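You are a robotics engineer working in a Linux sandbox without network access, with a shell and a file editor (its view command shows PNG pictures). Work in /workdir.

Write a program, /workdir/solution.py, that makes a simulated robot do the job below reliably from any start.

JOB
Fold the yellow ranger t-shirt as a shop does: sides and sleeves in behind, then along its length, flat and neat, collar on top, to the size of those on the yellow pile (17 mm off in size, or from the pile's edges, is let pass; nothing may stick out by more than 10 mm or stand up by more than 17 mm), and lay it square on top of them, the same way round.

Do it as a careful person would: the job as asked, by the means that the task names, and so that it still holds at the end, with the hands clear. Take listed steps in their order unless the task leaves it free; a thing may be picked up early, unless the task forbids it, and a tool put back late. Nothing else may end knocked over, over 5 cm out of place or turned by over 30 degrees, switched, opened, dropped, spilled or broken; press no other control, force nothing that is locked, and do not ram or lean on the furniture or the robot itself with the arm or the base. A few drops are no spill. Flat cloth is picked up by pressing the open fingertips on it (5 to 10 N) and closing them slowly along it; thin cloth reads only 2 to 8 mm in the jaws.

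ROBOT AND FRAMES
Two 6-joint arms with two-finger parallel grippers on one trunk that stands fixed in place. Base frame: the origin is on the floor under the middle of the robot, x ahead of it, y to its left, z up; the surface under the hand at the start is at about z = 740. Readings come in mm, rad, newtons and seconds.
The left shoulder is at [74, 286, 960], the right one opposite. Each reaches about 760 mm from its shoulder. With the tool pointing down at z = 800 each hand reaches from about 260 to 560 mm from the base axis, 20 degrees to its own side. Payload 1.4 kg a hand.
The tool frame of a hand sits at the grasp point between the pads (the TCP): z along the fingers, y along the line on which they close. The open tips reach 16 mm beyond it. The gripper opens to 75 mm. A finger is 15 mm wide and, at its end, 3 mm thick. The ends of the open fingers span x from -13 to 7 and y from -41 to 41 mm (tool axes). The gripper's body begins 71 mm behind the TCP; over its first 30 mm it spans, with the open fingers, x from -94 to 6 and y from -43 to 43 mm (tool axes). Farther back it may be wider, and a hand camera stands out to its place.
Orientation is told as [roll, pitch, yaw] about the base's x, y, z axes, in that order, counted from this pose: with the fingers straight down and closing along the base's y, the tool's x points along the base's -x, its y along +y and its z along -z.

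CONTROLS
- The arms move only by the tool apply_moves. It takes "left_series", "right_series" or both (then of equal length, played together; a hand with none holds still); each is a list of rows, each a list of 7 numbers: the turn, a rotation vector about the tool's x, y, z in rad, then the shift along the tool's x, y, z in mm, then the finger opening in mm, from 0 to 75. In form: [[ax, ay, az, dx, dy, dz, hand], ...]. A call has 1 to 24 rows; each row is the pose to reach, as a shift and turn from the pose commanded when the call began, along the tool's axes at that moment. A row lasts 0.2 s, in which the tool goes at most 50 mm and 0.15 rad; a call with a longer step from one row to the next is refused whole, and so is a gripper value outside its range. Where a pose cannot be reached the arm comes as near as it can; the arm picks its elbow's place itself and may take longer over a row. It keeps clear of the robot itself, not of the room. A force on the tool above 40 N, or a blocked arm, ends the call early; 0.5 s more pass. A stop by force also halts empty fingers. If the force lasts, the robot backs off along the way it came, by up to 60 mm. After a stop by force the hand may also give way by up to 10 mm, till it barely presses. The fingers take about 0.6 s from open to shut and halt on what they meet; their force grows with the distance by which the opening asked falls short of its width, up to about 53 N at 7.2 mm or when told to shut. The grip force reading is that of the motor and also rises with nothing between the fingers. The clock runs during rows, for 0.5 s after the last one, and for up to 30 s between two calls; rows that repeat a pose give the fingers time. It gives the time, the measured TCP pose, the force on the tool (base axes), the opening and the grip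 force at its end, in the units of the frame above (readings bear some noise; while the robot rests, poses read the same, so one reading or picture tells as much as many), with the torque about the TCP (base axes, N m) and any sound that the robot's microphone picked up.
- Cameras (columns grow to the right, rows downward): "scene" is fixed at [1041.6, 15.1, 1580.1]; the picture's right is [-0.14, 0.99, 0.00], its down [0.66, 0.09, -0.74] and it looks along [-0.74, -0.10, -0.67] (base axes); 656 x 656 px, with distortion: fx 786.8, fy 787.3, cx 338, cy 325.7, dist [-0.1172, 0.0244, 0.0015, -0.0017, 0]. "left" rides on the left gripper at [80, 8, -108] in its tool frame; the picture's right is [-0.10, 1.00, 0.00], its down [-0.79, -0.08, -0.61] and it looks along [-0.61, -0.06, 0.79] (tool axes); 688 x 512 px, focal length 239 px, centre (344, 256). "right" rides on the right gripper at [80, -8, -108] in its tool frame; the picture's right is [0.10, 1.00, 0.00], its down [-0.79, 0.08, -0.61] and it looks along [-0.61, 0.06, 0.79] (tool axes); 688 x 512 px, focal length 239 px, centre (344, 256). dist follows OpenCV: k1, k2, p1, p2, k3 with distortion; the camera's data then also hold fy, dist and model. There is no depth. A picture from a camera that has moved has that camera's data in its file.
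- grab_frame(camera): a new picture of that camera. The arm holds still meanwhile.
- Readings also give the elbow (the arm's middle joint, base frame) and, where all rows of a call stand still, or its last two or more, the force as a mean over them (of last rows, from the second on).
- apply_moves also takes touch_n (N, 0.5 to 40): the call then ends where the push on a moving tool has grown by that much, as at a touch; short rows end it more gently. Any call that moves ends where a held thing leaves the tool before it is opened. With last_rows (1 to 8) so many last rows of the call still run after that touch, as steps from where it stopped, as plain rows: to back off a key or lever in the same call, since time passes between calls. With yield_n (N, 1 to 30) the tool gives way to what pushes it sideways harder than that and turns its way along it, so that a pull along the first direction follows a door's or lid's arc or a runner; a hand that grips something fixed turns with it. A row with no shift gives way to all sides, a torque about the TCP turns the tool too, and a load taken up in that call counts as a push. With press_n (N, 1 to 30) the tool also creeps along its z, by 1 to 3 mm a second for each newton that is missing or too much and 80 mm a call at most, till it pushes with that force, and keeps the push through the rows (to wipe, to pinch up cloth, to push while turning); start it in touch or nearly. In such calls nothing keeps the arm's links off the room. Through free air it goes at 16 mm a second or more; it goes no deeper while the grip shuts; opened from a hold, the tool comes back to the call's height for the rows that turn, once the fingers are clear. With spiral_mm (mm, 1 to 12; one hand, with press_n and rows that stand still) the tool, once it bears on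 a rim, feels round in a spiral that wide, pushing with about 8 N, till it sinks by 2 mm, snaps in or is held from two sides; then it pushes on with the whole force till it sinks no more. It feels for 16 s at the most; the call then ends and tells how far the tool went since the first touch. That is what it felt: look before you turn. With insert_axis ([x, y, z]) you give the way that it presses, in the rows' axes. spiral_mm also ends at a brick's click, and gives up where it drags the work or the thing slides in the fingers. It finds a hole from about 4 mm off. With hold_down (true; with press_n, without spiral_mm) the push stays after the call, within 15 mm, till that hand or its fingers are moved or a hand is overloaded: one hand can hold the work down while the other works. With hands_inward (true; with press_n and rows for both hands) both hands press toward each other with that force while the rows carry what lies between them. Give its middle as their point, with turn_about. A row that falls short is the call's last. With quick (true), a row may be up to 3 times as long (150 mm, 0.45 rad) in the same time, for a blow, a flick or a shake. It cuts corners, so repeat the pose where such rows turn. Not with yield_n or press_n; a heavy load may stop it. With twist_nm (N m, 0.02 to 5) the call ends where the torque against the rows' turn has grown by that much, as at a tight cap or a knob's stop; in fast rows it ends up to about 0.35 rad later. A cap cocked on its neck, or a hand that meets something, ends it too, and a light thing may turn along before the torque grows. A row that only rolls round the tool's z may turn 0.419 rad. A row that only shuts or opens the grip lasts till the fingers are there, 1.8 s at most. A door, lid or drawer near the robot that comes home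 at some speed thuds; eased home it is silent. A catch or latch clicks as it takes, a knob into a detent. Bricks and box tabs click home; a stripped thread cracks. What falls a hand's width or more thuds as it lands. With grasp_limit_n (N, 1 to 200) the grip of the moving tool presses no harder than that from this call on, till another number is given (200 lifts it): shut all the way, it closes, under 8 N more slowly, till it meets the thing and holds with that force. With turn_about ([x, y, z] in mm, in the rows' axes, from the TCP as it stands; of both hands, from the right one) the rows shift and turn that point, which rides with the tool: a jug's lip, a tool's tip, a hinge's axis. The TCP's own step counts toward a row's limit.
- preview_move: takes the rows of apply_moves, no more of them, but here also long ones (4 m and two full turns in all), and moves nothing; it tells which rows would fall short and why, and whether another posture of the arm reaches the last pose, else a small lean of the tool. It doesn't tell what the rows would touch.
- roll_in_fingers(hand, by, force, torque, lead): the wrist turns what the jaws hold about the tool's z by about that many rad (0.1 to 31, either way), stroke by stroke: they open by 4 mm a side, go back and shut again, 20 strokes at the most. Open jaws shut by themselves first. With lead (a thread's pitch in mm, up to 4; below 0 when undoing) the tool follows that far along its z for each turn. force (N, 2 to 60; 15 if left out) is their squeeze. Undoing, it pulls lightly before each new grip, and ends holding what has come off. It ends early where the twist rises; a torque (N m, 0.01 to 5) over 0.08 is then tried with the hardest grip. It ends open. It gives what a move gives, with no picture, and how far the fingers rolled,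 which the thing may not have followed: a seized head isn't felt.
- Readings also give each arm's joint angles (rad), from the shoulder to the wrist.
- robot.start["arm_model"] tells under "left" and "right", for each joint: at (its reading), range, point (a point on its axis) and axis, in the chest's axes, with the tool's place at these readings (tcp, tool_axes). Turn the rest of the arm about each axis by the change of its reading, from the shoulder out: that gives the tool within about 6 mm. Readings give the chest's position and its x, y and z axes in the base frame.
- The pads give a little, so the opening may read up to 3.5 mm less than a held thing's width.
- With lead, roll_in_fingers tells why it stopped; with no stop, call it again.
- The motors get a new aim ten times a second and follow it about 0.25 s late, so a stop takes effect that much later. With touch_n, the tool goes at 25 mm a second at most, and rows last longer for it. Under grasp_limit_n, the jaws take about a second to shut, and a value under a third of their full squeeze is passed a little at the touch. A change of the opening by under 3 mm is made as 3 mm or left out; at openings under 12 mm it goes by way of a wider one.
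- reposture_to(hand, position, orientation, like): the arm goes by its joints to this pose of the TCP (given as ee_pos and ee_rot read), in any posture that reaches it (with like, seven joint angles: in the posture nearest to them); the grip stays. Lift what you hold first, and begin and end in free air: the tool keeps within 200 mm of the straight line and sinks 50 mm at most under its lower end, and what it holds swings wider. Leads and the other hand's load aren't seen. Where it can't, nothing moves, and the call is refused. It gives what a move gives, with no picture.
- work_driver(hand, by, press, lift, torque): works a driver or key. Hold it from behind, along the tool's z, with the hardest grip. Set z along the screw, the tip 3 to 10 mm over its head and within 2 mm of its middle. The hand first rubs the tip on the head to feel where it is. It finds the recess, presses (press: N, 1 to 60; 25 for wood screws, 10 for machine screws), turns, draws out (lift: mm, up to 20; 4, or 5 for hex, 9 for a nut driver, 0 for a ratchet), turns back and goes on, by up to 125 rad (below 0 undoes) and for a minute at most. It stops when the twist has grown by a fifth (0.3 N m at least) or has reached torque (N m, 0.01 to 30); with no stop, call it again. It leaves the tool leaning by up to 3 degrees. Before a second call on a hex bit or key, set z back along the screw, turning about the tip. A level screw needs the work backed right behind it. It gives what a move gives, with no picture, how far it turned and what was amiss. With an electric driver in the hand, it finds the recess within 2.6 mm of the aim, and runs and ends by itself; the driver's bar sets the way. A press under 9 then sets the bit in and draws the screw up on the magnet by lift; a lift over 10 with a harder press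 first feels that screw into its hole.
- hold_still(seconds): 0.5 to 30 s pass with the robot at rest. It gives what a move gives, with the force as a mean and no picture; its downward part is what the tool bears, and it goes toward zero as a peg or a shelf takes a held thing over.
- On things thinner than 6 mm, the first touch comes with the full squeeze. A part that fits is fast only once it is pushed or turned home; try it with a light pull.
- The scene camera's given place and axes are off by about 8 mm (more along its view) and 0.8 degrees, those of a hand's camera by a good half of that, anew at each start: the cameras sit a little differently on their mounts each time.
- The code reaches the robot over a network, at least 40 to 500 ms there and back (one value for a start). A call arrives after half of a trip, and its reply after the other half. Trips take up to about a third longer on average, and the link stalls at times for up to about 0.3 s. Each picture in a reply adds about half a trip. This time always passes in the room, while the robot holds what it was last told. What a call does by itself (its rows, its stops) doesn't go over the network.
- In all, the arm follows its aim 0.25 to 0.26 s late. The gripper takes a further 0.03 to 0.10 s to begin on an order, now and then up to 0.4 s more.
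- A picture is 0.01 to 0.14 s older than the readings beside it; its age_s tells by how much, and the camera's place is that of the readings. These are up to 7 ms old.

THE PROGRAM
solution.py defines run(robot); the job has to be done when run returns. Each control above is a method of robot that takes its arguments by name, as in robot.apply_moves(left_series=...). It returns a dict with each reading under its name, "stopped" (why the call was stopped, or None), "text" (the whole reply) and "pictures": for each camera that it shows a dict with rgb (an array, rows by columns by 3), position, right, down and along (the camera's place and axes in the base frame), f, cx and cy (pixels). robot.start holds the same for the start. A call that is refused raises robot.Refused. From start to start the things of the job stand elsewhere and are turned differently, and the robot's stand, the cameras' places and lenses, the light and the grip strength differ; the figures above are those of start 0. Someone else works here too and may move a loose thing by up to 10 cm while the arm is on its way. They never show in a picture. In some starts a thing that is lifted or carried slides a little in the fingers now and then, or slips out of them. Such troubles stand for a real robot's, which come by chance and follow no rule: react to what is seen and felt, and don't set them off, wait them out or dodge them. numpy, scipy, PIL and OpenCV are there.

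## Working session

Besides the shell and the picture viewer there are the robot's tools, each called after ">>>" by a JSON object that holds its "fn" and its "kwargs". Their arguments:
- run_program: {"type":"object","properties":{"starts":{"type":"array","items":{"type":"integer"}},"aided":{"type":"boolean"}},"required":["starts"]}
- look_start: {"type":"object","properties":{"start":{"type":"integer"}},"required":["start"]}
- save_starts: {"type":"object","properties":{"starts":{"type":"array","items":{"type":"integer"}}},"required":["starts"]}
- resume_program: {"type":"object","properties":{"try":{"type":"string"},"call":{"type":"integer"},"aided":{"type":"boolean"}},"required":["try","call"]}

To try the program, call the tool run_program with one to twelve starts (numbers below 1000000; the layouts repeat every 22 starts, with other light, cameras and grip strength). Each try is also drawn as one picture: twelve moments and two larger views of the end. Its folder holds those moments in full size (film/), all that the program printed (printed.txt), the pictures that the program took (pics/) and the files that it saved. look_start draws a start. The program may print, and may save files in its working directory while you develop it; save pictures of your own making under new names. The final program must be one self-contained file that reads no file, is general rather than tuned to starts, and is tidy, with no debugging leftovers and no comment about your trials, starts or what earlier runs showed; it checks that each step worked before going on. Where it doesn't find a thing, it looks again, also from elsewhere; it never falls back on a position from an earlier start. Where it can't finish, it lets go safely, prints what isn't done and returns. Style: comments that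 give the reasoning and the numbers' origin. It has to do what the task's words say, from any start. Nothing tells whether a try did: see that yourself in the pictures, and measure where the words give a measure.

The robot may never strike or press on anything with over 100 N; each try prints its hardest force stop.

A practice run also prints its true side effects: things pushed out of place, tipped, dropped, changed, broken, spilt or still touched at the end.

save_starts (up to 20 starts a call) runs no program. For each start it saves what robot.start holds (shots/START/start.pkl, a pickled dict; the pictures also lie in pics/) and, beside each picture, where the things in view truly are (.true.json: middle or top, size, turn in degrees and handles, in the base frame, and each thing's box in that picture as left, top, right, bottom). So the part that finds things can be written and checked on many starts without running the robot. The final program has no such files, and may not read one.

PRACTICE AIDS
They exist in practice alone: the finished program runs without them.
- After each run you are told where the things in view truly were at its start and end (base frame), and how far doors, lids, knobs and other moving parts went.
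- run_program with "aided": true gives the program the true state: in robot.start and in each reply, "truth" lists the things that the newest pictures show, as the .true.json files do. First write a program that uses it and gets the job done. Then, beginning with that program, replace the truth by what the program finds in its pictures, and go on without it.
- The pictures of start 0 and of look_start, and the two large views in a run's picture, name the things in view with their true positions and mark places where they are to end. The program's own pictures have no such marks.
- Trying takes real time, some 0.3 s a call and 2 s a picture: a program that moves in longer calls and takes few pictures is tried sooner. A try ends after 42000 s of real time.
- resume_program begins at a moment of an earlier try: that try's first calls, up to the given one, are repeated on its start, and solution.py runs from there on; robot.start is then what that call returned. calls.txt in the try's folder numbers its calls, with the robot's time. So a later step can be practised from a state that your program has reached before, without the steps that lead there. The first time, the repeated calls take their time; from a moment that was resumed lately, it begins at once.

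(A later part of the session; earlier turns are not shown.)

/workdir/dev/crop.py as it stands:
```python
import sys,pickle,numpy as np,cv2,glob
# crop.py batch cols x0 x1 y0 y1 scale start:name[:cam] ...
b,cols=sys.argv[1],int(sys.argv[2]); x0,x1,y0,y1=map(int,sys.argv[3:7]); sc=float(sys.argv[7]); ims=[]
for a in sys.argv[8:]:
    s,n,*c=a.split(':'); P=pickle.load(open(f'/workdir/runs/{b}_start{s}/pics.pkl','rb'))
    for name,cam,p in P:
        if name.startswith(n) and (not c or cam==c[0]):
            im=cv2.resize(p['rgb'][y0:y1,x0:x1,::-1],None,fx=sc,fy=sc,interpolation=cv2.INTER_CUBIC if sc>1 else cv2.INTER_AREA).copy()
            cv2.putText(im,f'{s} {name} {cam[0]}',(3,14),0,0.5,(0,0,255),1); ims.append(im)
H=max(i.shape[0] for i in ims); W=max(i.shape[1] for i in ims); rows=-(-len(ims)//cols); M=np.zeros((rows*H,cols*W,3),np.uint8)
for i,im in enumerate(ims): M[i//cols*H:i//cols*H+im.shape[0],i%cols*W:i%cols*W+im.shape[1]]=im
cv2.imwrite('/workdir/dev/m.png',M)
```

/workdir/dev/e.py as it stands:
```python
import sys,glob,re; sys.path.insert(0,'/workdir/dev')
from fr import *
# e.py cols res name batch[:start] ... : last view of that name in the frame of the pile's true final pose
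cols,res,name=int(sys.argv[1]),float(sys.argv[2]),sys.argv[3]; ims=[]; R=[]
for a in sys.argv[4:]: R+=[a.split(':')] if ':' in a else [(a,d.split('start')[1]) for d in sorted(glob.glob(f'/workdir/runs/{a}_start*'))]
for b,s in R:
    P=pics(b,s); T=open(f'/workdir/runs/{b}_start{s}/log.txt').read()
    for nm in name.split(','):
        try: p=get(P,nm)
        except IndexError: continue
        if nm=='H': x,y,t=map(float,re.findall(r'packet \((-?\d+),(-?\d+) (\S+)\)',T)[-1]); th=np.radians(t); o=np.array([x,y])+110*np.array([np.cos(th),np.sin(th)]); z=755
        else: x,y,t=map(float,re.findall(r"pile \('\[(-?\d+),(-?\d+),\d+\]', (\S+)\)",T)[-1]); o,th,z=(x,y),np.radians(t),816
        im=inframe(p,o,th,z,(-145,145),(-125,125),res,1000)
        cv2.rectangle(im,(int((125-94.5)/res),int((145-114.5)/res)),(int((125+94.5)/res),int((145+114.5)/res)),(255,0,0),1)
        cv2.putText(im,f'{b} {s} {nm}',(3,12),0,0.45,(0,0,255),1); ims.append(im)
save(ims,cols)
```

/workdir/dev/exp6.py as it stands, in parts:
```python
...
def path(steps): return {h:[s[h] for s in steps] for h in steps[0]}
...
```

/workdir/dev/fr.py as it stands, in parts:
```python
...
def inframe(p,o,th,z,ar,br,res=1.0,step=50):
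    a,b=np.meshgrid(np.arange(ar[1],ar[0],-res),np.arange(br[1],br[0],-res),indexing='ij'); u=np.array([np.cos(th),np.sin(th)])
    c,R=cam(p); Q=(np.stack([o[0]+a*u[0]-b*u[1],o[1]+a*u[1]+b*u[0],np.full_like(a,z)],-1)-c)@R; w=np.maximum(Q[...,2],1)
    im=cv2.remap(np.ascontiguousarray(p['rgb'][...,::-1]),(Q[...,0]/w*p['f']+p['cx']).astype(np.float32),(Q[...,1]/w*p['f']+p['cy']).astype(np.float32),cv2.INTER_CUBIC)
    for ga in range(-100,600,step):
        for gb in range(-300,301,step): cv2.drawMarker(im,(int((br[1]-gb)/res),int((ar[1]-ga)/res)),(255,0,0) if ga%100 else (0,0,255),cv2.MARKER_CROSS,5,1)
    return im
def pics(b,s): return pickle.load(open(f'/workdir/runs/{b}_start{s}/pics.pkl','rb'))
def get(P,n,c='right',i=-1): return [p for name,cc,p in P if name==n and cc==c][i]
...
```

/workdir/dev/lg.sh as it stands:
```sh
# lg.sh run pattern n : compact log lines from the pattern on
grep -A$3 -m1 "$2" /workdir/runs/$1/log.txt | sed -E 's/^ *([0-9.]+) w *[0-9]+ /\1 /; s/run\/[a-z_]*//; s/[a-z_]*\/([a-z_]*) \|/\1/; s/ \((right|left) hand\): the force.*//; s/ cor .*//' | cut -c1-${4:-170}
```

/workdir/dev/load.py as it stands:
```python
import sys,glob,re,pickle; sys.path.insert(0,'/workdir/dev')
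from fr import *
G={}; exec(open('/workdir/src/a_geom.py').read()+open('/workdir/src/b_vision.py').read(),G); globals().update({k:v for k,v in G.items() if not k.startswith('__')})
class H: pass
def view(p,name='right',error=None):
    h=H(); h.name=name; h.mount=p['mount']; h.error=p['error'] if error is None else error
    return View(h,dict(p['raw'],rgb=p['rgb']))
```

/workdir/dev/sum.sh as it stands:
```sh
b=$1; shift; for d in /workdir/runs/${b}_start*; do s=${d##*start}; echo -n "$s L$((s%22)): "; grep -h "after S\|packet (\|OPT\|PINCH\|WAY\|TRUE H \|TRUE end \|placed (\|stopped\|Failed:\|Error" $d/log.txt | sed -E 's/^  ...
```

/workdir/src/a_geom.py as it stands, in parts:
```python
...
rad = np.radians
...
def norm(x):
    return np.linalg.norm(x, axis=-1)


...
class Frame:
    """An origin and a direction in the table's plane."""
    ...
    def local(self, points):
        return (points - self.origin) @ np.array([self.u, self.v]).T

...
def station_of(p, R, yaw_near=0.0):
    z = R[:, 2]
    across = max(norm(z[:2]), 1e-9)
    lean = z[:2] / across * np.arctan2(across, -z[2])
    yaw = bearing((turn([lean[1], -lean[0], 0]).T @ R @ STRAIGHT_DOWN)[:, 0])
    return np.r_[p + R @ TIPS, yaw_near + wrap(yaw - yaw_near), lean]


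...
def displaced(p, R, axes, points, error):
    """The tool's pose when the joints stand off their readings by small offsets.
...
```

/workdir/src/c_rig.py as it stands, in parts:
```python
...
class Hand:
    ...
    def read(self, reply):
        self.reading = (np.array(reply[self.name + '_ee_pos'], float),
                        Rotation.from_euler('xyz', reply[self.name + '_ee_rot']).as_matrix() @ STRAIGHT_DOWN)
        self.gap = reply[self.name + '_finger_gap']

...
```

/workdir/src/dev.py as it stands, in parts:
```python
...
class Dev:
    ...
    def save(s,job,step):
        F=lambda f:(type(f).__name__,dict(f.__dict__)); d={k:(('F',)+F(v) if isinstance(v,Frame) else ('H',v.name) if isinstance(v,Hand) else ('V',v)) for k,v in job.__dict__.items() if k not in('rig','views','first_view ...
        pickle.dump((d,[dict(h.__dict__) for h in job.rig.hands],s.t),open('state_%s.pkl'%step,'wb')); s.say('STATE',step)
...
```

>>> {"fn": "run_program", "kwargs": {"starts": [3847,3870,3872,3903,3917,3953,3963,3989,4016,4043,4054,4078], "aided": true}}

```text
start 3847: the program ran to its end; ended at 169 s after 118 calls; force stops 0; side effects: ranger tee is still touched; picture: runs/026_start3847/film.png
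truly, at the start (base frame, mm): yellow ranger t-shirt middle [541.0, -52.0, 742.0], its own corners (two of the hem, then the upper outer ends) [[324.0, 134.0, 742.0], [296.0, -198.0, 742.0], [634.0, -313.0, 743.0], [676.0, 190.0, 743.0]], the middle of its top edge [743.0, -69.0, 742.0], 100% lying open; folded yellow t-shirt middle [500.0, -491.0, 792.0], turned -122.0 degrees
truly, at the end (base frame, mm): yellow ranger t-shirt middle [761.0, -639.0, 787.0], its own corners (two of the hem, then the upper outer ends) [[841.0, -652.0, 755.0], [798.0, -669.0, 742.0], [793.0, -606.0, 757.0], [770.0, -633.0, 750.0]], the middle of its top edge [841.0, -677.0, 742.0], 18% lying open; folded yellow t-shirt middle [505.0, -494.0, 771.0], turned -121.0 degrees; folded yellow t-shirt middle [500.0, -491.0, 792.0], turned -122.0 degrees; folded yellow t-shirt middle [503.0, -487.0, 750.0], turned -123.0 degrees
EXC row 1 steps farther than a row can; nothing moved

start 3870: the program ran to its end; ended at 205 s after 156 calls; force stops 1, the hardest at 40 N; side effects: none; picture: runs/026_start3870/film.png
truly, at the start (base frame, mm): yellow ranger t-shirt middle [492.0, -115.0, 742.0], its own corners (two of the hem, then the upper outer ends) [[210.0, -67.0, 742.0], [356.0, -366.0, 742.0], [705.0, -292.0, 743.0], [485.0, 162.0, 743.0]], the middle of its top edge [674.0, -27.0, 742.0], 100% lying open; folded yellow t-shirt middle [494.0, -552.0, 792.0], turned -103.0 degrees; folded yellow t-shirt middle [503.0, -563.0, 771.0], turned -102.0 degrees; folded yellow t-shirt middle [498.0, -554.0, 750.0], turned -105.0 degrees
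truly, at the end (base frame, mm): yellow ranger t-shirt middle [433.0, -671.0, 773.0], its own corners (two of the hem, then the upper outer ends) [[459.0, -764.0, 748.0], [390.0, -739.0, 742.0], [424.0, -711.0, 756.0], [446.0, -693.0, 792.0]], the middle of its top edge [497.0, -739.0, 757.0], 17% lying open; folded yellow t-shirt middle [492.0, -533.0, 792.0], turned -114.0 degrees; folded yellow t-shirt middle [501.0, -549.0, 771.0], turned -105.0 degrees; folded yellow t-shirt middle [497.0, -543.0, 750.0], turned -107.0 degrees

start 3872: the program ran to its end; ended at 201 s after 138 calls; force stops 0; side effects: none; picture: runs/026_start3872/film.png
truly, at the start (base frame, mm): yellow ranger t-shirt middle [431.0, -85.0, 742.0], its own corners (two of the hem, then the upper outer ends) [[186.0, 62.0, 742.0], [214.0, -270.0, 742.0], [566.0, -327.0, 743.0], [524.0, 176.0, 743.0]], the middle of its top edge [633.0, -68.0, 742.0], 100% lying open; folded yellow t-shirt middle [354.0, -588.0, 792.0], turned -120.0 degrees; folded yellow t-shirt middle [359.0, -590.0, 771.0], turned -119.0 degrees; folded yellow t-shirt middle [356.0, -583.0, 750.0], turned -122.0 degrees
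truly, at the end (base frame, mm): yellow ranger t-shirt middle [257.0, -664.0, 764.0], its own corners (two of the hem, then the upper outer ends) [[247.0, -749.0, 747.0], [175.0, -704.0, 752.0], [279.0, -676.0, 755.0], [203.0, -666.0, 772.0]], the middle of its top edge [211.0, -749.0, 742.0], 21% lying open; folded yellow t-shirt middle [362.0, -539.0, 792.0], turned -141.0 degrees; folded yellow t-shirt middle [363.0, -549.0, 771.0], turned -138.0 degrees; folded yellow t-shirt middle [359.0, -555.0, 750.0], turned -133.0 degrees

start 3903: the program ran to its end; ended at 195 s after 128 calls; force stops 0; side effects: ranger tee is still touched; picture: runs/026_start3903/film.png
truly, at the start (base frame, mm): yellow ranger t-shirt middle [489.0, -21.0, 742.0], its own corners (two of the hem, then the upper outer ends) [[314.0, 205.0, 742.0], [220.0, -115.0, 742.0], [527.0, -295.0, 743.0], [671.0, 188.0, 743.0]], the middle of its top edge [683.0, -79.0, 742.0], 100% lying open; folded yellow t-shirt middle [500.0, -496.0, 792.0], turned -112.0 degrees; folded yellow t-shirt middle [507.0, -500.0, 771.0], turned -111.0 degrees; folded yellow t-shirt middle [503.0, -491.0, 750.0], turned -114.0 degrees
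truly, at the end (base frame, mm): yellow ranger t-shirt middle [747.0, -671.0, 810.0], its own corners (two of the hem, then the upper outer ends) [[809.0, -711.0, 750.0], [741.0, -724.0, 769.0], [766.0, -658.0, 774.0], [761.0, -679.0, 758.0]], the middle of its top edge [782.0, -748.0, 764.0], 15% lying open; folded yellow t-shirt middle [500.0, -496.0, 792.0], turned -112.0 degrees; folded yellow t-shirt middle [507.0, -500.0, 771.0], turned -111.0 degrees; folded yellow t-shirt middle [503.0, -491.0, 750.0], turned -114.0 degrees
EXC row 1 steps farther than a row can; nothing moved

start 3917: the program ran to its end; ended at 191 s after 149 calls; force stops 0; side effects: none; picture: runs/026_start3917/film.png
truly, at the start (base frame, mm): yellow ranger t-shirt middle [494.0, -44.0, 742.0], its own corners (two of the hem, then the upper outer ends) [[234.0, 72.0, 742.0], [301.0, -254.0, 742.0], [657.0, -268.0, 743.0], [555.0, 226.0, 743.0]], the middle of its top edge [693.0, -3.0, 742.0], 100% lying open; folded yellow t-shirt middle [363.0, -487.0, 792.0], turned -61.0 degrees; folded yellow t-shirt middle [372.0, -488.0, 771.0], turned -60.0 degrees; folded yellow t-shirt middle [365.0, -487.0, 750.0], turned -62.0 degrees
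truly, at the end (base frame, mm): yellow ranger t-shirt middle [350.0, -482.0, 813.0], its own corners (two of the hem, then the upper outer ends) [[417.0, -400.0, 810.0], [433.0, -474.0, 810.0], [374.0, -478.0, 807.0], [399.0, -516.0, 816.0]], the middle of its top edge [446.0, -424.0, 804.0], 28% lying open; folded yellow t-shirt middle [363.0, -487.0, 792.0], turned -61.0 degrees; folded yellow t-shirt middle [372.0, -488.0, 771.0], turned -60.0 degrees; folded yellow t-shirt middle [365.0, -487.0, 750.0], turned -62.0 degrees

start 3953: the program ran to its end; ended at 189 s after 145 calls; force stops 0; side effects: none; picture: runs/026_start3953/film.png
truly, at the start (base frame, mm): yellow ranger t-shirt middle [418.0, -136.0, 742.0], its own corners (two of the hem, then the upper outer ends) [[179.0, 20.0, 742.0], [194.0, -313.0, 742.0], [544.0, -383.0, 743.0], [521.0, 121.0, 743.0]], the middle of its top edge [621.0, -127.0, 742.0], 100% lying open; folded yellow t-shirt middle [389.0, -618.0, 792.0], turned -71.0 degrees; folded yellow t-shirt middle [400.0, -617.0, 771.0], turned -70.0 degrees; folded yellow t-shirt middle [393.0, -612.0, 750.0], turned -72.0 degrees
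truly, at the end (base frame, mm): yellow ranger t-shirt middle [377.0, -629.0, 818.0], its own corners (two of the hem, then the upper outer ends) [[430.0, -530.0, 811.0], [438.0, -592.0, 811.0], [390.0, -663.0, 811.0], [433.0, -651.0, 823.0]], the middle of its top edge [470.0, -567.0, 804.0], 25% lying open; folded yellow t-shirt middle [391.0, -619.0, 792.0], turned -74.0 degrees; folded yellow t-shirt middle [400.0, -617.0, 771.0], turned -70.0 degrees; folded yellow t-shirt middle [393.0, -612.0, 750.0], turned -72.0 degrees

start 3963: the program ran to its end; ended at 200 s after 146 calls; force stops 0; side effects: none; picture: runs/026_start3963/film.png
truly, at the start (base frame, mm): yellow ranger t-shirt middle [441.0, 60.0, 742.0], its own corners (two of the hem, then the upper outer ends) [[234.0, 256.0, 742.0], [189.0, -74.0, 742.0], [520.0, -205.0, 741.0], [587.0, 294.0, 743.0]], the middle of its top edge [642.0, 33.0, 742.0], 100% lying open; folded yellow t-shirt middle [442.0, -307.0, 793.0], turned -72.0 degrees; folded yellow t-shirt middle [453.0, -305.0, 772.0], turned -71.0 degrees; folded yellow t-shirt middle [446.0, -300.0, 751.0], turned -74.0 degrees
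truly, at the end (base frame, mm): yellow ranger t-shirt middle [424.0, -316.0, 815.0], its own corners (two of the hem, then the upper outer ends) [[492.0, -244.0, 812.0], [518.0, -304.0, 810.0], [418.0, -264.0, 823.0], [446.0, -261.0, 811.0]], the middle of its top edge [529.0, -284.0, 804.0], 27% lying open; folded yellow t-shirt middle [446.0, -315.0, 792.0], turned -83.0 degrees; folded yellow t-shirt middle [453.0, -305.0, 771.0], turned -71.0 degrees; folded yellow t-shirt middle [446.0, -300.0, 750.0], turned -74.0 degrees
EXC the cloth does not show four edges

start 3989: the program ran to its end; ended at 205 s after 147 calls; force stops 0; side effects: none; picture: runs/026_start3989/film.png
truly, at the start (base frame, mm): yellow ranger t-shirt middle [519.0, -52.0, 742.0], its own corners (two of the hem, then the upper outer ends) [[252.0, 50.0, 742.0], [338.0, -272.0, 742.0], [694.0, -266.0, 743.0], [565.0, 222.0, 743.0]], the middle of its top edge [715.0, 0.0, 742.0], 100% lying open; folded yellow t-shirt middle [412.0, -484.0, 792.0], turned -102.0 degrees; folded yellow t-shirt middle [421.0, -495.0, 771.0], turned -101.0 degrees; folded yellow t-shirt middle [416.0, -487.0, 750.0], turned -103.0 degrees
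truly, at the end (base frame, mm): yellow ranger t-shirt middle [398.0, -559.0, 798.0], its own corners (two of the hem, then the upper outer ends) [[474.0, -616.0, 787.0], [410.0, -614.0, 749.0], [457.0, -567.0, 813.0], [369.0, -589.0, 767.0]], the middle of its top edge [473.0, -631.0, 756.0], 23% lying open; folded yellow t-shirt middle [412.0, -481.0, 792.0], turned -105.0 degrees; folded yellow t-shirt middle [421.0, -495.0, 771.0], turned -101.0 degrees; folded yellow t-shirt middle [416.0, -487.0, 750.0], turned -103.0 degrees

start 4016: the program ran to its end; ended at 67 s after 44 calls; force stops 0; side effects: none; picture: runs/026_start4016/film.png
truly, at the start (base frame, mm): yellow ranger t-shirt middle [429.0, 110.0, 742.0], its own corners (two of the hem, then the upper outer ends) [[207.0, 289.0, 742.0], [189.0, -43.0, 742.0], [530.0, -148.0, 743.0], [557.0, 356.0, 743.0]], the middle of its top edge [632.0, 99.0, 742.0], 100% lying open; folded yellow t-shirt middle [441.0, -367.0, 792.0], turned -95.0 degrees; folded yellow t-shirt middle [452.0, -372.0, 771.0], turned -94.0 degrees; folded yellow t-shirt middle [446.0, -368.0, 750.0], turned -96.0 degrees
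truly, at the end (base frame, mm): yellow ranger t-shirt middle [461.0, -7.0, 745.0], its own corners (two of the hem, then the upper outer ends) [[295.0, 191.0, 742.0], [478.0, 218.0, 748.0], [450.0, -129.0, 749.0], [286.0, -164.0, 742.0]], the middle of its top edge [538.0, -187.0, 742.0], 74% lying open; folded yellow t-shirt middle [441.0, -367.0, 792.0], turned -95.0 degrees; folded yellow t-shirt middle [452.0, -372.0, 771.0], turned -94.0 degrees; folded yellow t-shirt middle [446.0, -368.0, 750.0], turned -96.0 degrees
EXC the shirt did not come to lie flat on its face

start 4043: the program ran to its end; ended at 208 s after 139 calls; force stops 0; side effects: none; picture: runs/026_start4043/film.png
truly, at the start (base frame, mm): yellow ranger t-shirt middle [453.0, 7.0, 742.0], its own corners (two of the hem, then the upper outer ends) [[234.0, 190.0, 742.0], [210.0, -142.0, 742.0], [549.0, -253.0, 743.0], [586.0, 251.0, 743.0]], the middle of its top edge [655.0, -7.0, 742.0], 100% lying open; folded yellow t-shirt middle [420.0, -480.0, 792.0], turned -77.0 degrees; folded yellow t-shirt middle [431.0, -476.0, 771.0], turned -76.0 degrees; folded yellow t-shirt middle [424.0, -470.0, 750.0], turned -78.0 degrees
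truly, at the end (base frame, mm): yellow ranger t-shirt middle [405.0, -510.0, 813.0], its own corners (two of the hem, then the upper outer ends) [[498.0, -448.0, 810.0], [498.0, -543.0, 812.0], [408.0, -479.0, 808.0], [444.0, -558.0, 819.0]], the middle of its top edge [517.0, -494.0, 804.0], 28% lying open; folded yellow t-shirt middle [420.0, -481.0, 792.0], turned -78.0 degrees; folded yellow t-shirt middle [431.0, -476.0, 771.0], turned -76.0 degrees; folded yellow t-shirt middle [424.0, -470.0, 750.0], turned -78.0 degrees

start 4054: the program ran to its end; ended at 233 s after 147 calls; force stops 0; side effects: none; picture: runs/026_start4054/film.png
truly, at the start (base frame, mm): yellow ranger t-shirt middle [406.0, 2.0, 742.0], its own corners (two of the hem, then the upper outer ends) [[170.0, 161.0, 742.0], [180.0, -172.0, 742.0], [529.0, -247.0, 743.0], [513.0, 258.0, 743.0]], the middle of its top edge [609.0, 8.0, 742.0], 100% lying open; folded yellow t-shirt middle [380.0, -442.0, 792.0], turned -113.0 degrees; folded yellow t-shirt middle [387.0, -446.0, 771.0], turned -112.0 degrees; folded yellow t-shirt middle [383.0, -437.0, 750.0], turned -114.0 degrees
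truly, at the end (base frame, mm): yellow ranger t-shirt middle [371.0, -423.0, 813.0], its own corners (two of the hem, then the upper outer ends) [[475.0, -395.0, 811.0], [440.0, -480.0, 810.0], [415.0, -394.0, 820.0], [427.0, -378.0, 814.0]], the middle of its top edge [472.0, -473.0, 804.0], 29% lying open; folded yellow t-shirt middle [374.0, -446.0, 792.0], turned -123.0 degrees; folded yellow t-shirt middle [389.0, -442.0, 771.0], turned -113.0 degrees; folded yellow t-shirt middle [383.0, -437.0, 750.0], turned -114.0 degrees

start 4078: the program ran to its end; ended at 189 s after 137 calls; force stops 0; side effects: none; picture: runs/026_start4078/film.png
truly, at the start (base frame, mm): yellow ranger t-shirt middle [492.0, 52.0, 742.0], its own corners (two of the hem, then the upper outer ends) [[241.0, 187.0, 742.0], [284.0, -144.0, 742.0], [639.0, -184.0, 743.0], [573.0, 317.0, 743.0]], the middle of its top edge [693.0, 78.0, 742.0], 100% lying open; folded yellow t-shirt middle [352.0, -470.0, 792.0], turned -85.0 degrees; folded yellow t-shirt middle [364.0, -466.0, 771.0], turned -84.0 degrees; folded yellow t-shirt middle [358.0, -464.0, 750.0], turned -86.0 degrees
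truly, at the end (base frame, mm): yellow ranger t-shirt middle [328.0, -490.0, 815.0], its own corners (two of the hem, then the upper outer ends) [[428.0, -436.0, 809.0], [418.0, -502.0, 812.0], [293.0, -491.0, 810.0], [328.0, -517.0, 816.0]], the middle of its top edge [443.0, -479.0, 804.0], 27% lying open; folded yellow t-shirt middle [352.0, -471.0, 792.0], turned -85.0 degrees; folded yellow t-shirt middle [364.0, -466.0, 771.0], turned -84.0 degrees; folded yellow t-shirt middle [358.0, -464.0, 750.0], turned -86.0 degrees
```

```bash
cd /workdir; for d in runs/026_start*; do s=${d##*start}; echo "$s L$((s%22)) $(grep -h 'VAR T\|WAY\|OPT' $d/log.txt | sed -E 's/^ *[0-9.]+ w *[0-9]+ //' | tr '\n' ' ')"; grep -h PROBE $d/log.txt | sed -E 's/^ *[0-9.]+ w *[0-9]+ PROBE //; s/\.//g; s/ +/ /g; s/\[ /[/g; s/range /r/; s/ pile \[([0-9]+)0, -([0-9]+)0\] (-?[0-9]*)0/ p\1,\2,\3/; s/ err / /; s/z /z/' | tr '\n' '|'; echo; done; bash dev/sum.sh 026 | sed 's/;pk.*//' | cut -c1-150
```

```text
3847 L19 VAR T (45, 55, 90, 190, 200, 38, 0.5) OPT [40.  0. 45.] 0.1 WAY 200 666 turn 45.0 
260 z41 [-13 -107] r17 p500,491,-32|200 z56 [-49 -179] r1 p500,491,-32|145 z86 [-148 -254] r-15 p500,491,-32|
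3870 L20 VAR T (45, 55, 70, 190, 200, 38, 0.5) OPT [40.  0. 45.] 0.12 WAY 200 586 turn 35.0 
260 z18 [-19 -84] r2 p494,552,-13|200 z69 [-99 -186] r-22 p494,552,-13|145 z92 [-134 -254] r-31 p494,552,-13|95 z92 [-76 -279] r-29 p497,549,-12|50 z83 [158 -235] r-30 p494,547,-12|22 z78 [-76 -197] r-84 p494,547,-12|0 z28 [-53 -209] r-49 p494,547,-12|
3872 L0 VAR T (45, 50, 100, 190, 200, 38, 0.25) OPT [40.  0. 45.] 0.08 WAY 200 701 turn 19.0 
260 z15 [-24 -88] r1 p354,588,-30|200 z27 [-30 -149] r-6 p354,588,-30|145 z39 [-21 -215] r-10 p354,588,-30|95 z48 [7 -273] r-16 p354,588,-30|50 z30 [118 -291] r5 p354,588,-30|22 z41 [-13 -271] r-10 p354,588,-30|0 z4 [4 -290] r16 p354,588,-30|
3903 L9 VAR T (45, 55, 90, 190, 200, 38, 0.5) OPT [40.  0. 45.] 0.12 WAY 200 629 turn 41.0 
260 z38 [-44 -107] r-4 p500,496,-22|200 z59 [-112 -201] r-18 p500,496,-22|145 z68 [-188 -253] r-18 p500,496,-22|
3917 L1 VAR T (45, 55, 70, 190, 200, 38, 0.5) OPT [10.  0. 45.] 0.05 WAY 200 435 turn 1.0 
260 z41 [-8 16] r-6 p363,487,29|200 z56 [-17 8] r-16 p363,487,29|145 z52 [-5 4] r-3 p363,487,29|95 z58 [1 -2] r4 p363,487,29|50 z73 [9 0] r10 p363,487,29|22 z73 [16 -2] r19 p363,487,29|0 z74 [17 -1] r17 p363,487,29|
3953 L15 VAR T (45, 50, 100, 190, 200, 38, 0.25) OPT [ 0. 15. 45.] 0.02 WAY 200 603 turn 6.0 
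260 z28 [11 27] r10 p389,618,19|200 z48 [-3 -16] r-4 p389,618,19|145 z53 [12 17] r15 p391,619,16|95 z72 [2 -19] r-1 p391,619,16|50 z100 [7 33] r11 p391,619,16|22 z97 [29 24] r26 p391,619,16|0 z95 [25 23] r21 p391,619,16|
3963 L3 VAR T (45, 55, 90, 190, 200, 38, 0.5) OPT [40.  0. 45.] 0.12 WAY 200 366 turn 13.0 
260 z32 [-2 13] r-5 p442,307,18|200 z51 [-19 -15] r-19 p442,307,18|145 z58 [-7 9] r-7 p444,308,14|95 z72 [-8 -18] r-7 p446,315,7|50 z90 [12 11] r12 p446,315,7|22 z85 [12 -1] r12 p446,315,7|0 z91 [10 2] r10 p446,315,7|
3989 L7 VAR T (45, 55, 70, 190, 200, 38, 0.5) OPT [40.  0. 45.] 0.12 WAY 200 489 turn 30.0 
260 z26 [-16 -56] r-9 p412,484,-12|200 z34 [-18 -73] r-14 p412,484,-12|145 z43 [-18 -97] r-19 p412,484,-12|95 z57 [-32 -137] r-43 p412,484,-12|50 z64 [41 -150] r-50 p412,484,-12|22 z73 [-18 -120] r-33 p412,484,-12|0 z68 [-16 -118] r-20 p412,484,-12|
4016 L12 

4043 L17 VAR T (45, 55, 90, 190, 200, 38, 0.5) OPT [30.  0. 45.] 0.09 WAY 200 446 turn 17.0 
260 z35 [-8 -7] r-11 p420,480,13|200 z58 [-31 -0] r-32 p420,480,13|145 z49 [-11 -24] r-10 p420,480,13|95 z75 [-22 3] r-22 p420,481,12|50 z86 [-12 -23] r-12 p420,481,12|22 z92 [-14 -20] r-11 p420,481,12|0 z94 [-14 -17] r-14 p420,481,12|
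4054 L6 VAR T (45, 55, 70, 190, 200, 38, 0.5) OPT [40.  0. 45.] 0.06 WAY 200 549 turn 34.0 
260 z31 [-8 -36] r-6 p380,442,-23|200 z48 [-13 -16] r-14 p382,437,-25|145 z56 [-13 -23] r-12 p383,441,-30|95 z66 [-10 -12] r-11 p374,446,-33|50 z70 [0 -23] r-1 p374,446,-33|22 z68 [12 -5] r13 p374,446,-33|0 z70 [12 5] r13 p374,446,-33|
4078 L8 VAR T (45, 50, 100, 190, 200, 38, 0.25) OPT [40.  0. 45.] 0.09 WAY 200 474 turn 8.0 
260 z28 [-2 12] r-6 p352,470,5|200 z43 [-9 -27] r-8 p352,470,5|145 z55 [-15 -2] r-15 p352,470,5|95 z71 [-9 1] r-12 p352,471,5|50 z95 [-6 -0] r-7 p352,471,5|22 z103 [-6 -1] r-10 p352,471,5|0 z101 [-5 -0] r-8 p352,471,5|
3847 L19: l3.6;r3.6;S [97. 85.] tip [323. 248.];l3.0;r3.6;l3.9;r2.3

3870 L20: r3.6;l3.9;S [86. 81.] tip [329. 253.];r2.2;l3.1;l3.1;r2.8

3872 L0: r3.9;l3.3;S [82. 88.] tip [337. 252.];r2.9;l2.9;l4.0;r1.9

3903 L9: l3.7;r4.0;S [94. 83.] tip [335. 255.];l2.9;r2.6;l0.0;r3.7;l4.0

3917 L1: r3.8;l3.8;S [95. 90.] tip [336. 253.];r2.3;l2.7;l2.3;r0.0;r4.6

3953 L15: r4.3;l4.3;S [89. 85.] tip [337. 253.];r3.2;l2.6;l0.0;r2.0;l4.1

3963 L3: l3.7;r4.0;S [98. 79.] tip [334. 256.];l2.8;r2.8;l0.9;r3.1;l2.5

3989 L7: r3.6;l3.6;S [91. 89.] tip [336. 253.];r2.6;l2.6;l3.8;r0.0;r4.1

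4016 L12: l3.6;r4.0;S [99. 74.] tip [336. 255.];<run_path>.Failed: the shirt did not come to lie flat on its face;

4043 L17: r3.9;l4.8;S [90. 83.] tip [334. 255.];r2.8;l2.8;l3.4;r2.5

4054 L6: l3.3;r4.1;S [97. 84.] tip [334. 255.];l3.0;r3.0;l0.0;r3.3;l3.3

4078 L8: r3.8;l4.2;S [101.  81.] tip [335. 256.];r2.8;l2.1;l3.1;r2.4
```

```bash
cd /workdir; bash dev/lg.sh 026_start3989 'TRUE under' 60 200 | grep -v "probe2\|PROBE" | head -14; python - <<'E'
import sys; sys.path.insert(0,'dev')
from fr import *
for n,c,p in pics('026','3989'):
    if n=='probe2': print(p['left'],'tip',p['tip'][:3].round(),np.degrees(p['tip'][3:]).round(),'rear',p['rear'].round(),'plan',p['plan'].round(),'c',p['truth'][0]['centre'],'bear',np.degrees(np.arctan2(*(p['rear']-p['tip'][:2])[::-1])).round(), np.degrees(np.arctan2(*(np.array(p['truth'][0]['centre'][:2])-p['tip'][:2])[::-1])).round())
E
python dev/crop.py 026 4 0 688 0 512 0.56 3989:probe2 3989:down 4078:probe2 4078:down
```

```text
157.3 TRUE under top 780.0 c [473,-55,752] own [[559,-20,747],[548,-100,749],[498,-4,749],[499,-113,754]] neck [593,-44,742] hd 7.5
157.3 WAY 200 489 turn 30.0
163.0  | r 584,-388,828 e -4,5,-14 F -6,5,-2 g 7.7  
163.0 TRUE probe top 860.0 c [597,-328,772] own [[655,-267,747],[683,-340,751],[594,-282,749],[644,-358,791]] neck [697,-273,742] hd 34.2
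165.7  | r 595,-452,836 e -3,4,2 F -8,7,0 g 7.7  
165.7 TRUE probe top 867.0 c [605,-397,777] own [[661,-340,747],[689,-412,753],[601,-356,749],[653,-430,798]] neck [703,-345,742] hd 32.7
168.4  | r 576,-504,845 e -1,4,3 F -1,1,1 g 7.7  
168.4 TRUE probe top 875.0 c [595,-451,784] own [[660,-412,747],[667,-490,753],[598,-412,749],[632,-498,801]] neck [699,-427,742] hd 19.1
171.1  | r 563,-556,859 e 0,4,6 F -5,7,0 g 7.7  
171.1 TRUE probe top 889.0 c [592,-513,793] own [[658,-498,747],[647,-572,761],[600,-480,749],[616,-564,813]] neck [692,-526,742] hd -10.0
173.6  | r 524,-569,866 e 0,-3,-6 F 6,-7,-1 g 7.7  
173.6 TRUE probe top 892.0 c [560,-544,793] own [[629,-553,747],[582,-614,753],[580,-517,750],[560,-600,808]] neck [651,-593,742] hd -16.6
176.9  | r 423,-617,875 e 0,2,5 F -4,8,-1 g 7.7  
176.9 TRUE probe top 902.0 c [479,-573,815] own [[541,-568,742],[482,-626,753],[527,-540,798],[477,-631,815]] neck [548,-603,742] hd -15.9
260 tip [ 584. -388.  828.] [-3. 30. 40.] rear [ 654. -254.] plan [ 600. -234.] c [597.0, -328.0, 772.0] bear 62.0 77.0
200 tip [ 595. -452.  836.] [-11.  41.  35.] rear [ 660. -327.] plan [ 593. -293.] c [605.0, -397.0, 777.0] bear 62.0 79.0
145 tip [ 576. -504.  845.] [-19.  44.  31.] rear [ 663. -399.] plan [ 579. -346.] c [595.0, -451.0, 784.0] bear 51.0 70.0
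95 tip [ 563. -556.  859.] [-27.  49.  25.] rear [ 664. -487.] plan [ 560. -393.] c [592.0, -513.0, 793.0] bear 34.0 56.0
50 tip [ 524. -569.  866.] [-59.  42.  21.] rear [ 642. -546.] plan [ 537. -431.] c [560.0, -544.0, 793.0] bear 11.0 35.0
22 tip [ 423. -617.  875.] [-61.  40.  21.] rear [ 549. -560.] plan [ 512. -444.] c [479.0, -573.0, 815.0] bear 24.0 38.0
0 tip [ 390. -621.  870.] [-62.  40.  21.] rear [ 531. -567.] plan [ 492. -454.] c [452.0, -584.0, 816.0] bear 21.0 31.0
```

View /workdir/dev/m.png

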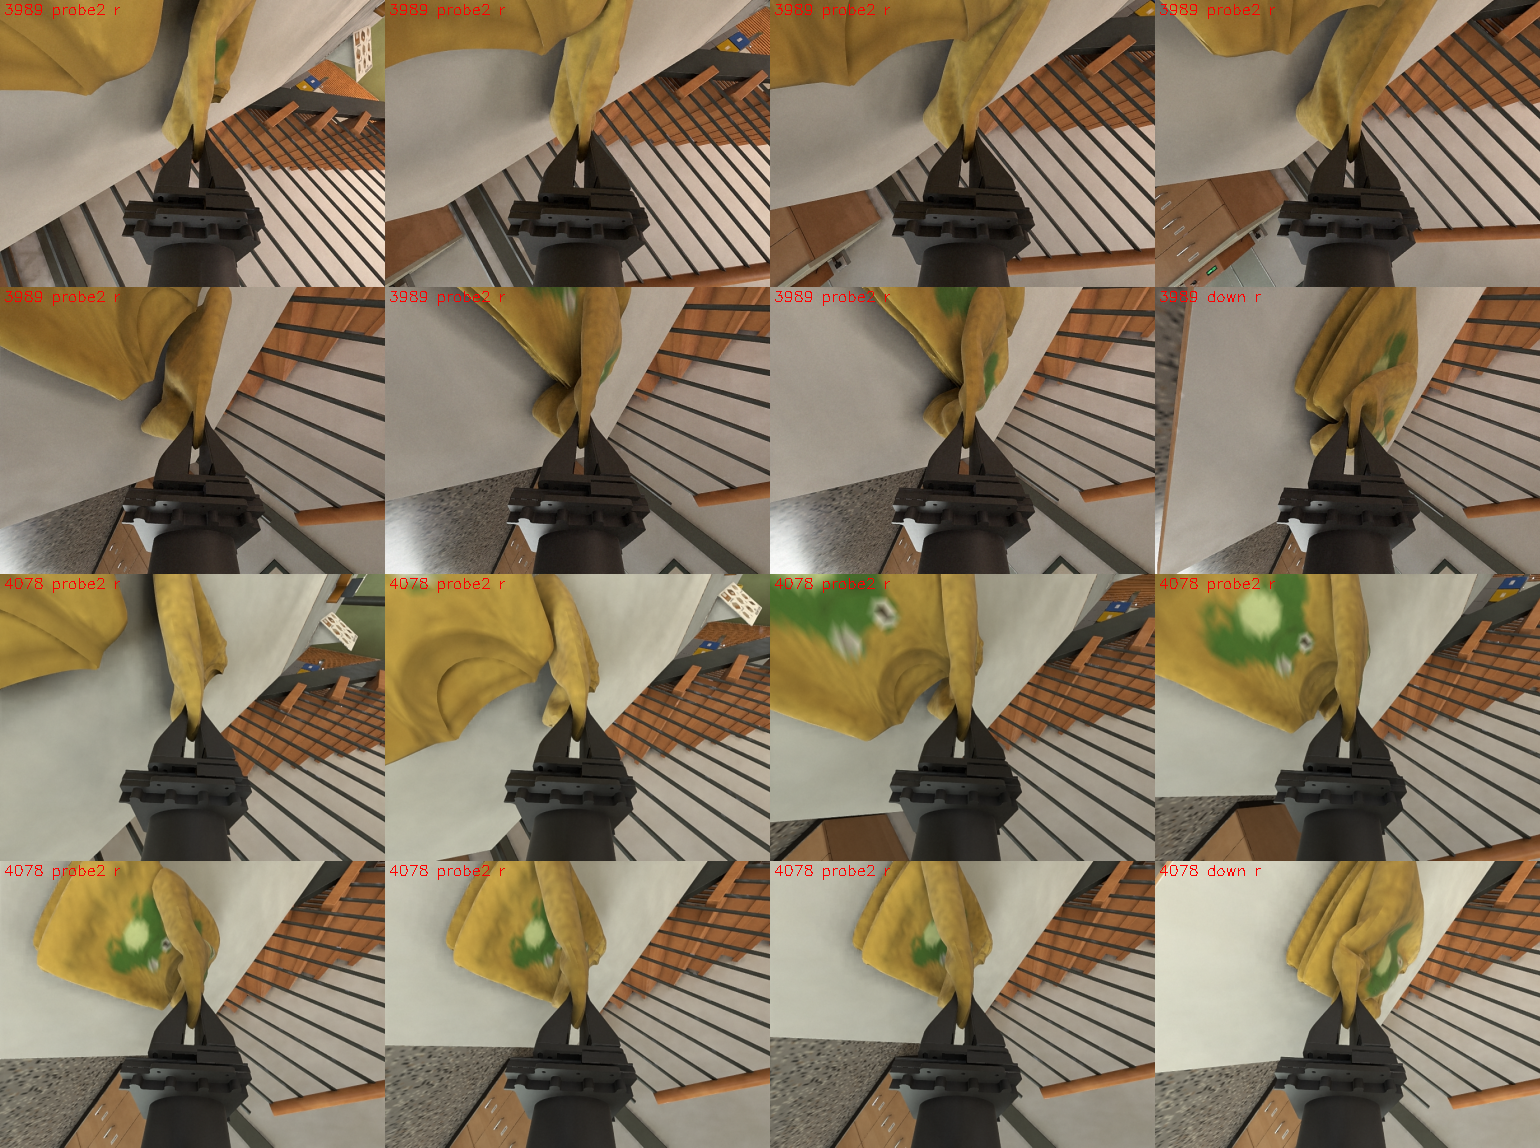

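```bash
cd /workdir; ls runs/026_start4043; sed -n 100,104p runs/026_start4043/calls.txt | cut -c1-400; python dev/e.py 6 0.95 H,end 026:3917 026:3953 026:3963 026:4043 026:4054 026:4078
```

```text
calls.txt
film
film.png
log.txt
pics
pics.pkl
printed.txt
solution.py
state_fold_in_half.pkl
state_fold_second_side.pkl
state_lay_on_pile.pkl
state_square_up.pkl
state_swing_round.pkl
state_turn_over.pkl
100 150.9 s apply_moves
101 151.8 s apply_moves
102 153.2 s apply_moves
103 154.4 s apply_moves
104 155.7 s apply_moves
```

View /workdir/dev/m.png

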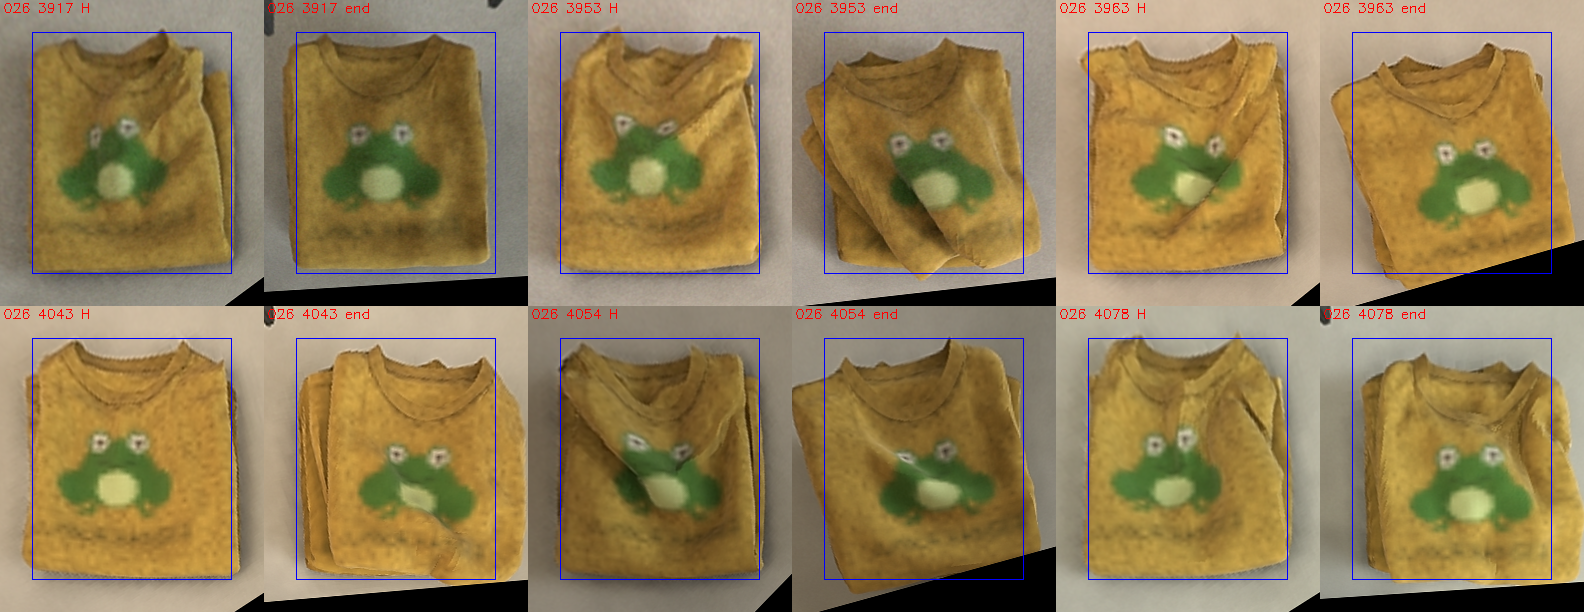

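```bash
cd /workdir; cat > dev/src_err.py <<'E'
import sys; sys.path.insert(0,'/workdir/dev')
from load import *
def T(p):
    t=[t for t in p['truth'] if 'ranger' in t['name']][0]; return t
def PT(p): return [t for t in p['truth'] if 'folded' in t['name'] and t['centre'][2]>785]
for b in sys.argv[1:]:
  for d in sorted(glob.glob(f'/workdir/runs/{b}_start*')):
    s=d.split('start')[1]; P=pics(b,s); L=open(d+'/log.txt').read()
    try: H,U,Dn,E=[get(P,n,i=0) for n in('H','under','down','end')]
    except IndexError: continue
    x,y,t,l,w=map(float,re.findall(r'packet \((-?\d+),(-?\d+) (\S+)\) (\d+) x (\d+)',L)[-1]); pk=Frame((x,y),rad(t))
    x,y,t,pl,pw=map(float,re.findall(r'pile \((-?\d+),(-?\d+) (\S+)\) (\d+) x (\d+)',L)[-1]); pe=Frame((x,y),rad(t))
    p0=PT(H) or PT(E); pt=Frame(p0[0]['centre'][:2],rad(p0[0]['yaw']+90))
    N=lambda p:np.array(T(p)['neck'][:2]); C=lambda p:np.array(T(p)['centre'][:2]); f=lambda v:'%4d%4d'%tuple(np.round(v))
    tip=lambda p:station_of(*(lambda v:displaced(*v.tool,*v.joints,p['error']))(view(p)))[:3]
    if norm(C(E)-pt.origin)>60: continue
    print(b,s,'L%2d'%(int(s)%22),'neck in pk',f(pk.local(N(H))),'c',f(pk.local(C(H))),'push',f(pk.local(N(U))-pk.local(N(H))),'tip',f(pk.local(tip(U)[:2])),'|tipN| %d %d'%(norm(N(U)-tip(U)[:2]),norm(N(Dn)-tip(Dn)[:2])),'|tipC| %d %d'%(norm(C(U)-tip(U)[:2]),norm(C(Dn)-tip(Dn)[:2])),'pile',f(pe.local(pt.origin)),'%4.1f'%np.degrees(pe.angle-pt.angle),'tip1',f(pe.local(tip(Dn)[:2])),'rel',f(pt.local(C(E))-pt.local(C(Dn))),'endC',f(pt.local(C(E))),'N',f(pt.local(N(E))))
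E
python dev/src_err.py 024 026
```

```text
024 3608 L 0 neck in pk  196   9 c   92  -2 push    0   0 tip   48 -55 |tipN| 160 173 |tipC| 69 86 pile  101  -8 17.1 tip1   40 -67 rel   -1  -1 endC   19 -12 N  126 -21
024 3639 L 9 neck in pk  198  -4 c   89   0 push    0   0 tip   47 -54 |tipN| 158 170 |tipC| 68 83 pile  101 -21 22.2 tip1   48 -58 rel    0   0 endC   16  12 N  122  12
024 3653 L 1 neck in pk  206   3 c   96  -1 push    1   1 tip   51 -65 |tipN| 170 189 |tipC| 79 96 pile  112   3  0.0 tip1   38 -59 rel    0  -1 endC  -21  17 N   88  38
024 3689 L15 neck in pk  208   2 c   95  -2 push    2   2 tip   56 -58 |tipN| 166 186 |tipC| 69 93 pile  110   2  0.8 tip1   42 -62 rel    0   1 endC   -9  10 N   97  27
024 3701 L 5 neck in pk  214   2 c   96   0 push    0   0 tip   52 -56 |tipN| 172 189 |tipC| 73 92 pile  113   5 -0.9 tip1   40 -57 rel    0   0 endC  -12   8 N  104   6
024 3735 L17 neck in pk  208  -3 c   96   0 push    0   0 tip   48 -58 |tipN| 169 187 |tipC| 75 92 pile   97 -14  1.7 tip1   34 -62 rel    0   0 endC   -4  22 N  112  20
024 3743 L 3 neck in pk  203  -8 c   91  -1 push    0   0 tip   52 -54 |tipN| 158 176 |tipC| 67 87 pile  111   7 -0.6 tip1   36 -63 rel    0  -1 endC  -23  -1 N   88  -2
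024 3773 L11 neck in pk  208   8 c   96  -3 push    0   1 tip   45 -48 |tipN| 173 186 |tipC| 70 90 pile  115   4  0.8 tip1   44 -64 rel   -1   0 endC   -2 -13 N  108 -14
024 3802 L18 neck in pk  202   9 c   94   1 push    0   0 tip   51 -60 |tipN| 166 183 |tipC| 74 89 pile  113   5  0.5 tip1   34 -54 rel    0  -1 endC  -25  12 N   87  21
024 3814 L 8 neck in pk  206  22 c   90  -2 push    0   0 tip   50 -54 |tipN| 173 183 |tipC| 67 84 pile  111   7 -0.1 tip1   40 -59 rel    0   0 endC  -11  -6 N  102  -3
026 3917 L 1 neck in pk  208   9 c   98   3 push    0   1 tip   42 -63 |tipN| 180 193 |tipC| 86 96 pile  111   1  0.1 tip1   35 -58 rel    0  -1 endC   -9   9 N  104  14
026 3953 L15 neck in pk  210  -1 c   94  -2 push   -1   0 tip   45 -59 |tipN| 174 182 |tipC| 73 79 pile  114   0  3.4 tip1   42 -61 rel   -1   0 endC  -16  -5 N   90  28
026 3963 L 3 neck in pk  203   0 c   95   2 push    0  -1 tip   43 -57 |tipN| 169 177 |tipC| 78 86 pile  111   7 -0.4 tip1   37 -62 rel    0  -1 endC  -19  -3 N   91  -4
026 4043 L17 neck in pk  212   1 c   96  -6 push   -4  -5 tip   43 -63 |tipN| 175 165 |tipC| 77 69 pile  110   2  0.9 tip1   39 -65 rel   -3  -3 endC  -20 -25 N   91 -32
026 4054 L 6 neck in pk  202  21 c   95   7 push    0  -3 tip   43 -62 |tipN| 177 187 |tipC| 86 103 pile  109   2 10.1 tip1   41 -66 rel    0   0 endC  -14  17 N   96  32
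026 4078 L 8 neck in pk  216   3 c   92  -2 push   -4  -5 tip   46 -63 |tipN| 176 172 |tipC| 74 75 pile  112   7 -0.2 tip1   40 -67 rel    0   0 endC  -23 -16 N   90 -15
```

```bash
cd /workdir; python - <<'E'
import sys; sys.path.insert(0,'/workdir/dev')
from load import *
ims=[]
for b,s in (('026','3917'),('026','4054'),('024','3608'),('024','3735'),('024','3802'),('024','3814')):
    p=get(pics(b,s),'end',i=0); t=[t for t in p['truth'] if 'ranger' in t['name']][0]; pl=[t for t in p['truth'] if 'folded' in t['name'] and t['centre'][2]>785][0]
    F=Frame(pl['centre'][:2],rad(pl['yaw']+90)); r=.65
    im=inframe(p,F.origin,F.angle,812,(-150,160),(-135,135),r,1000); px=lambda q:(int((135-q[1])/r),int((160-q[0])/r))
    cv2.rectangle(im,px((114.5,94.5)),px((-114.5,-94.5)),(255,0,0),1)
    for c in t['corners']: cv2.circle(im,px(F.local(np.array(c[:2]))),4,(0,0,255),-1)
    for c in t['own_corners']+[t['neck'],t['centre']]: cv2.circle(im,px(F.local(np.array(c[:2]))),3,(255,0,255),-1)
    ims.append(im)
save(ims,3)
E
```

```text
(no output)
```

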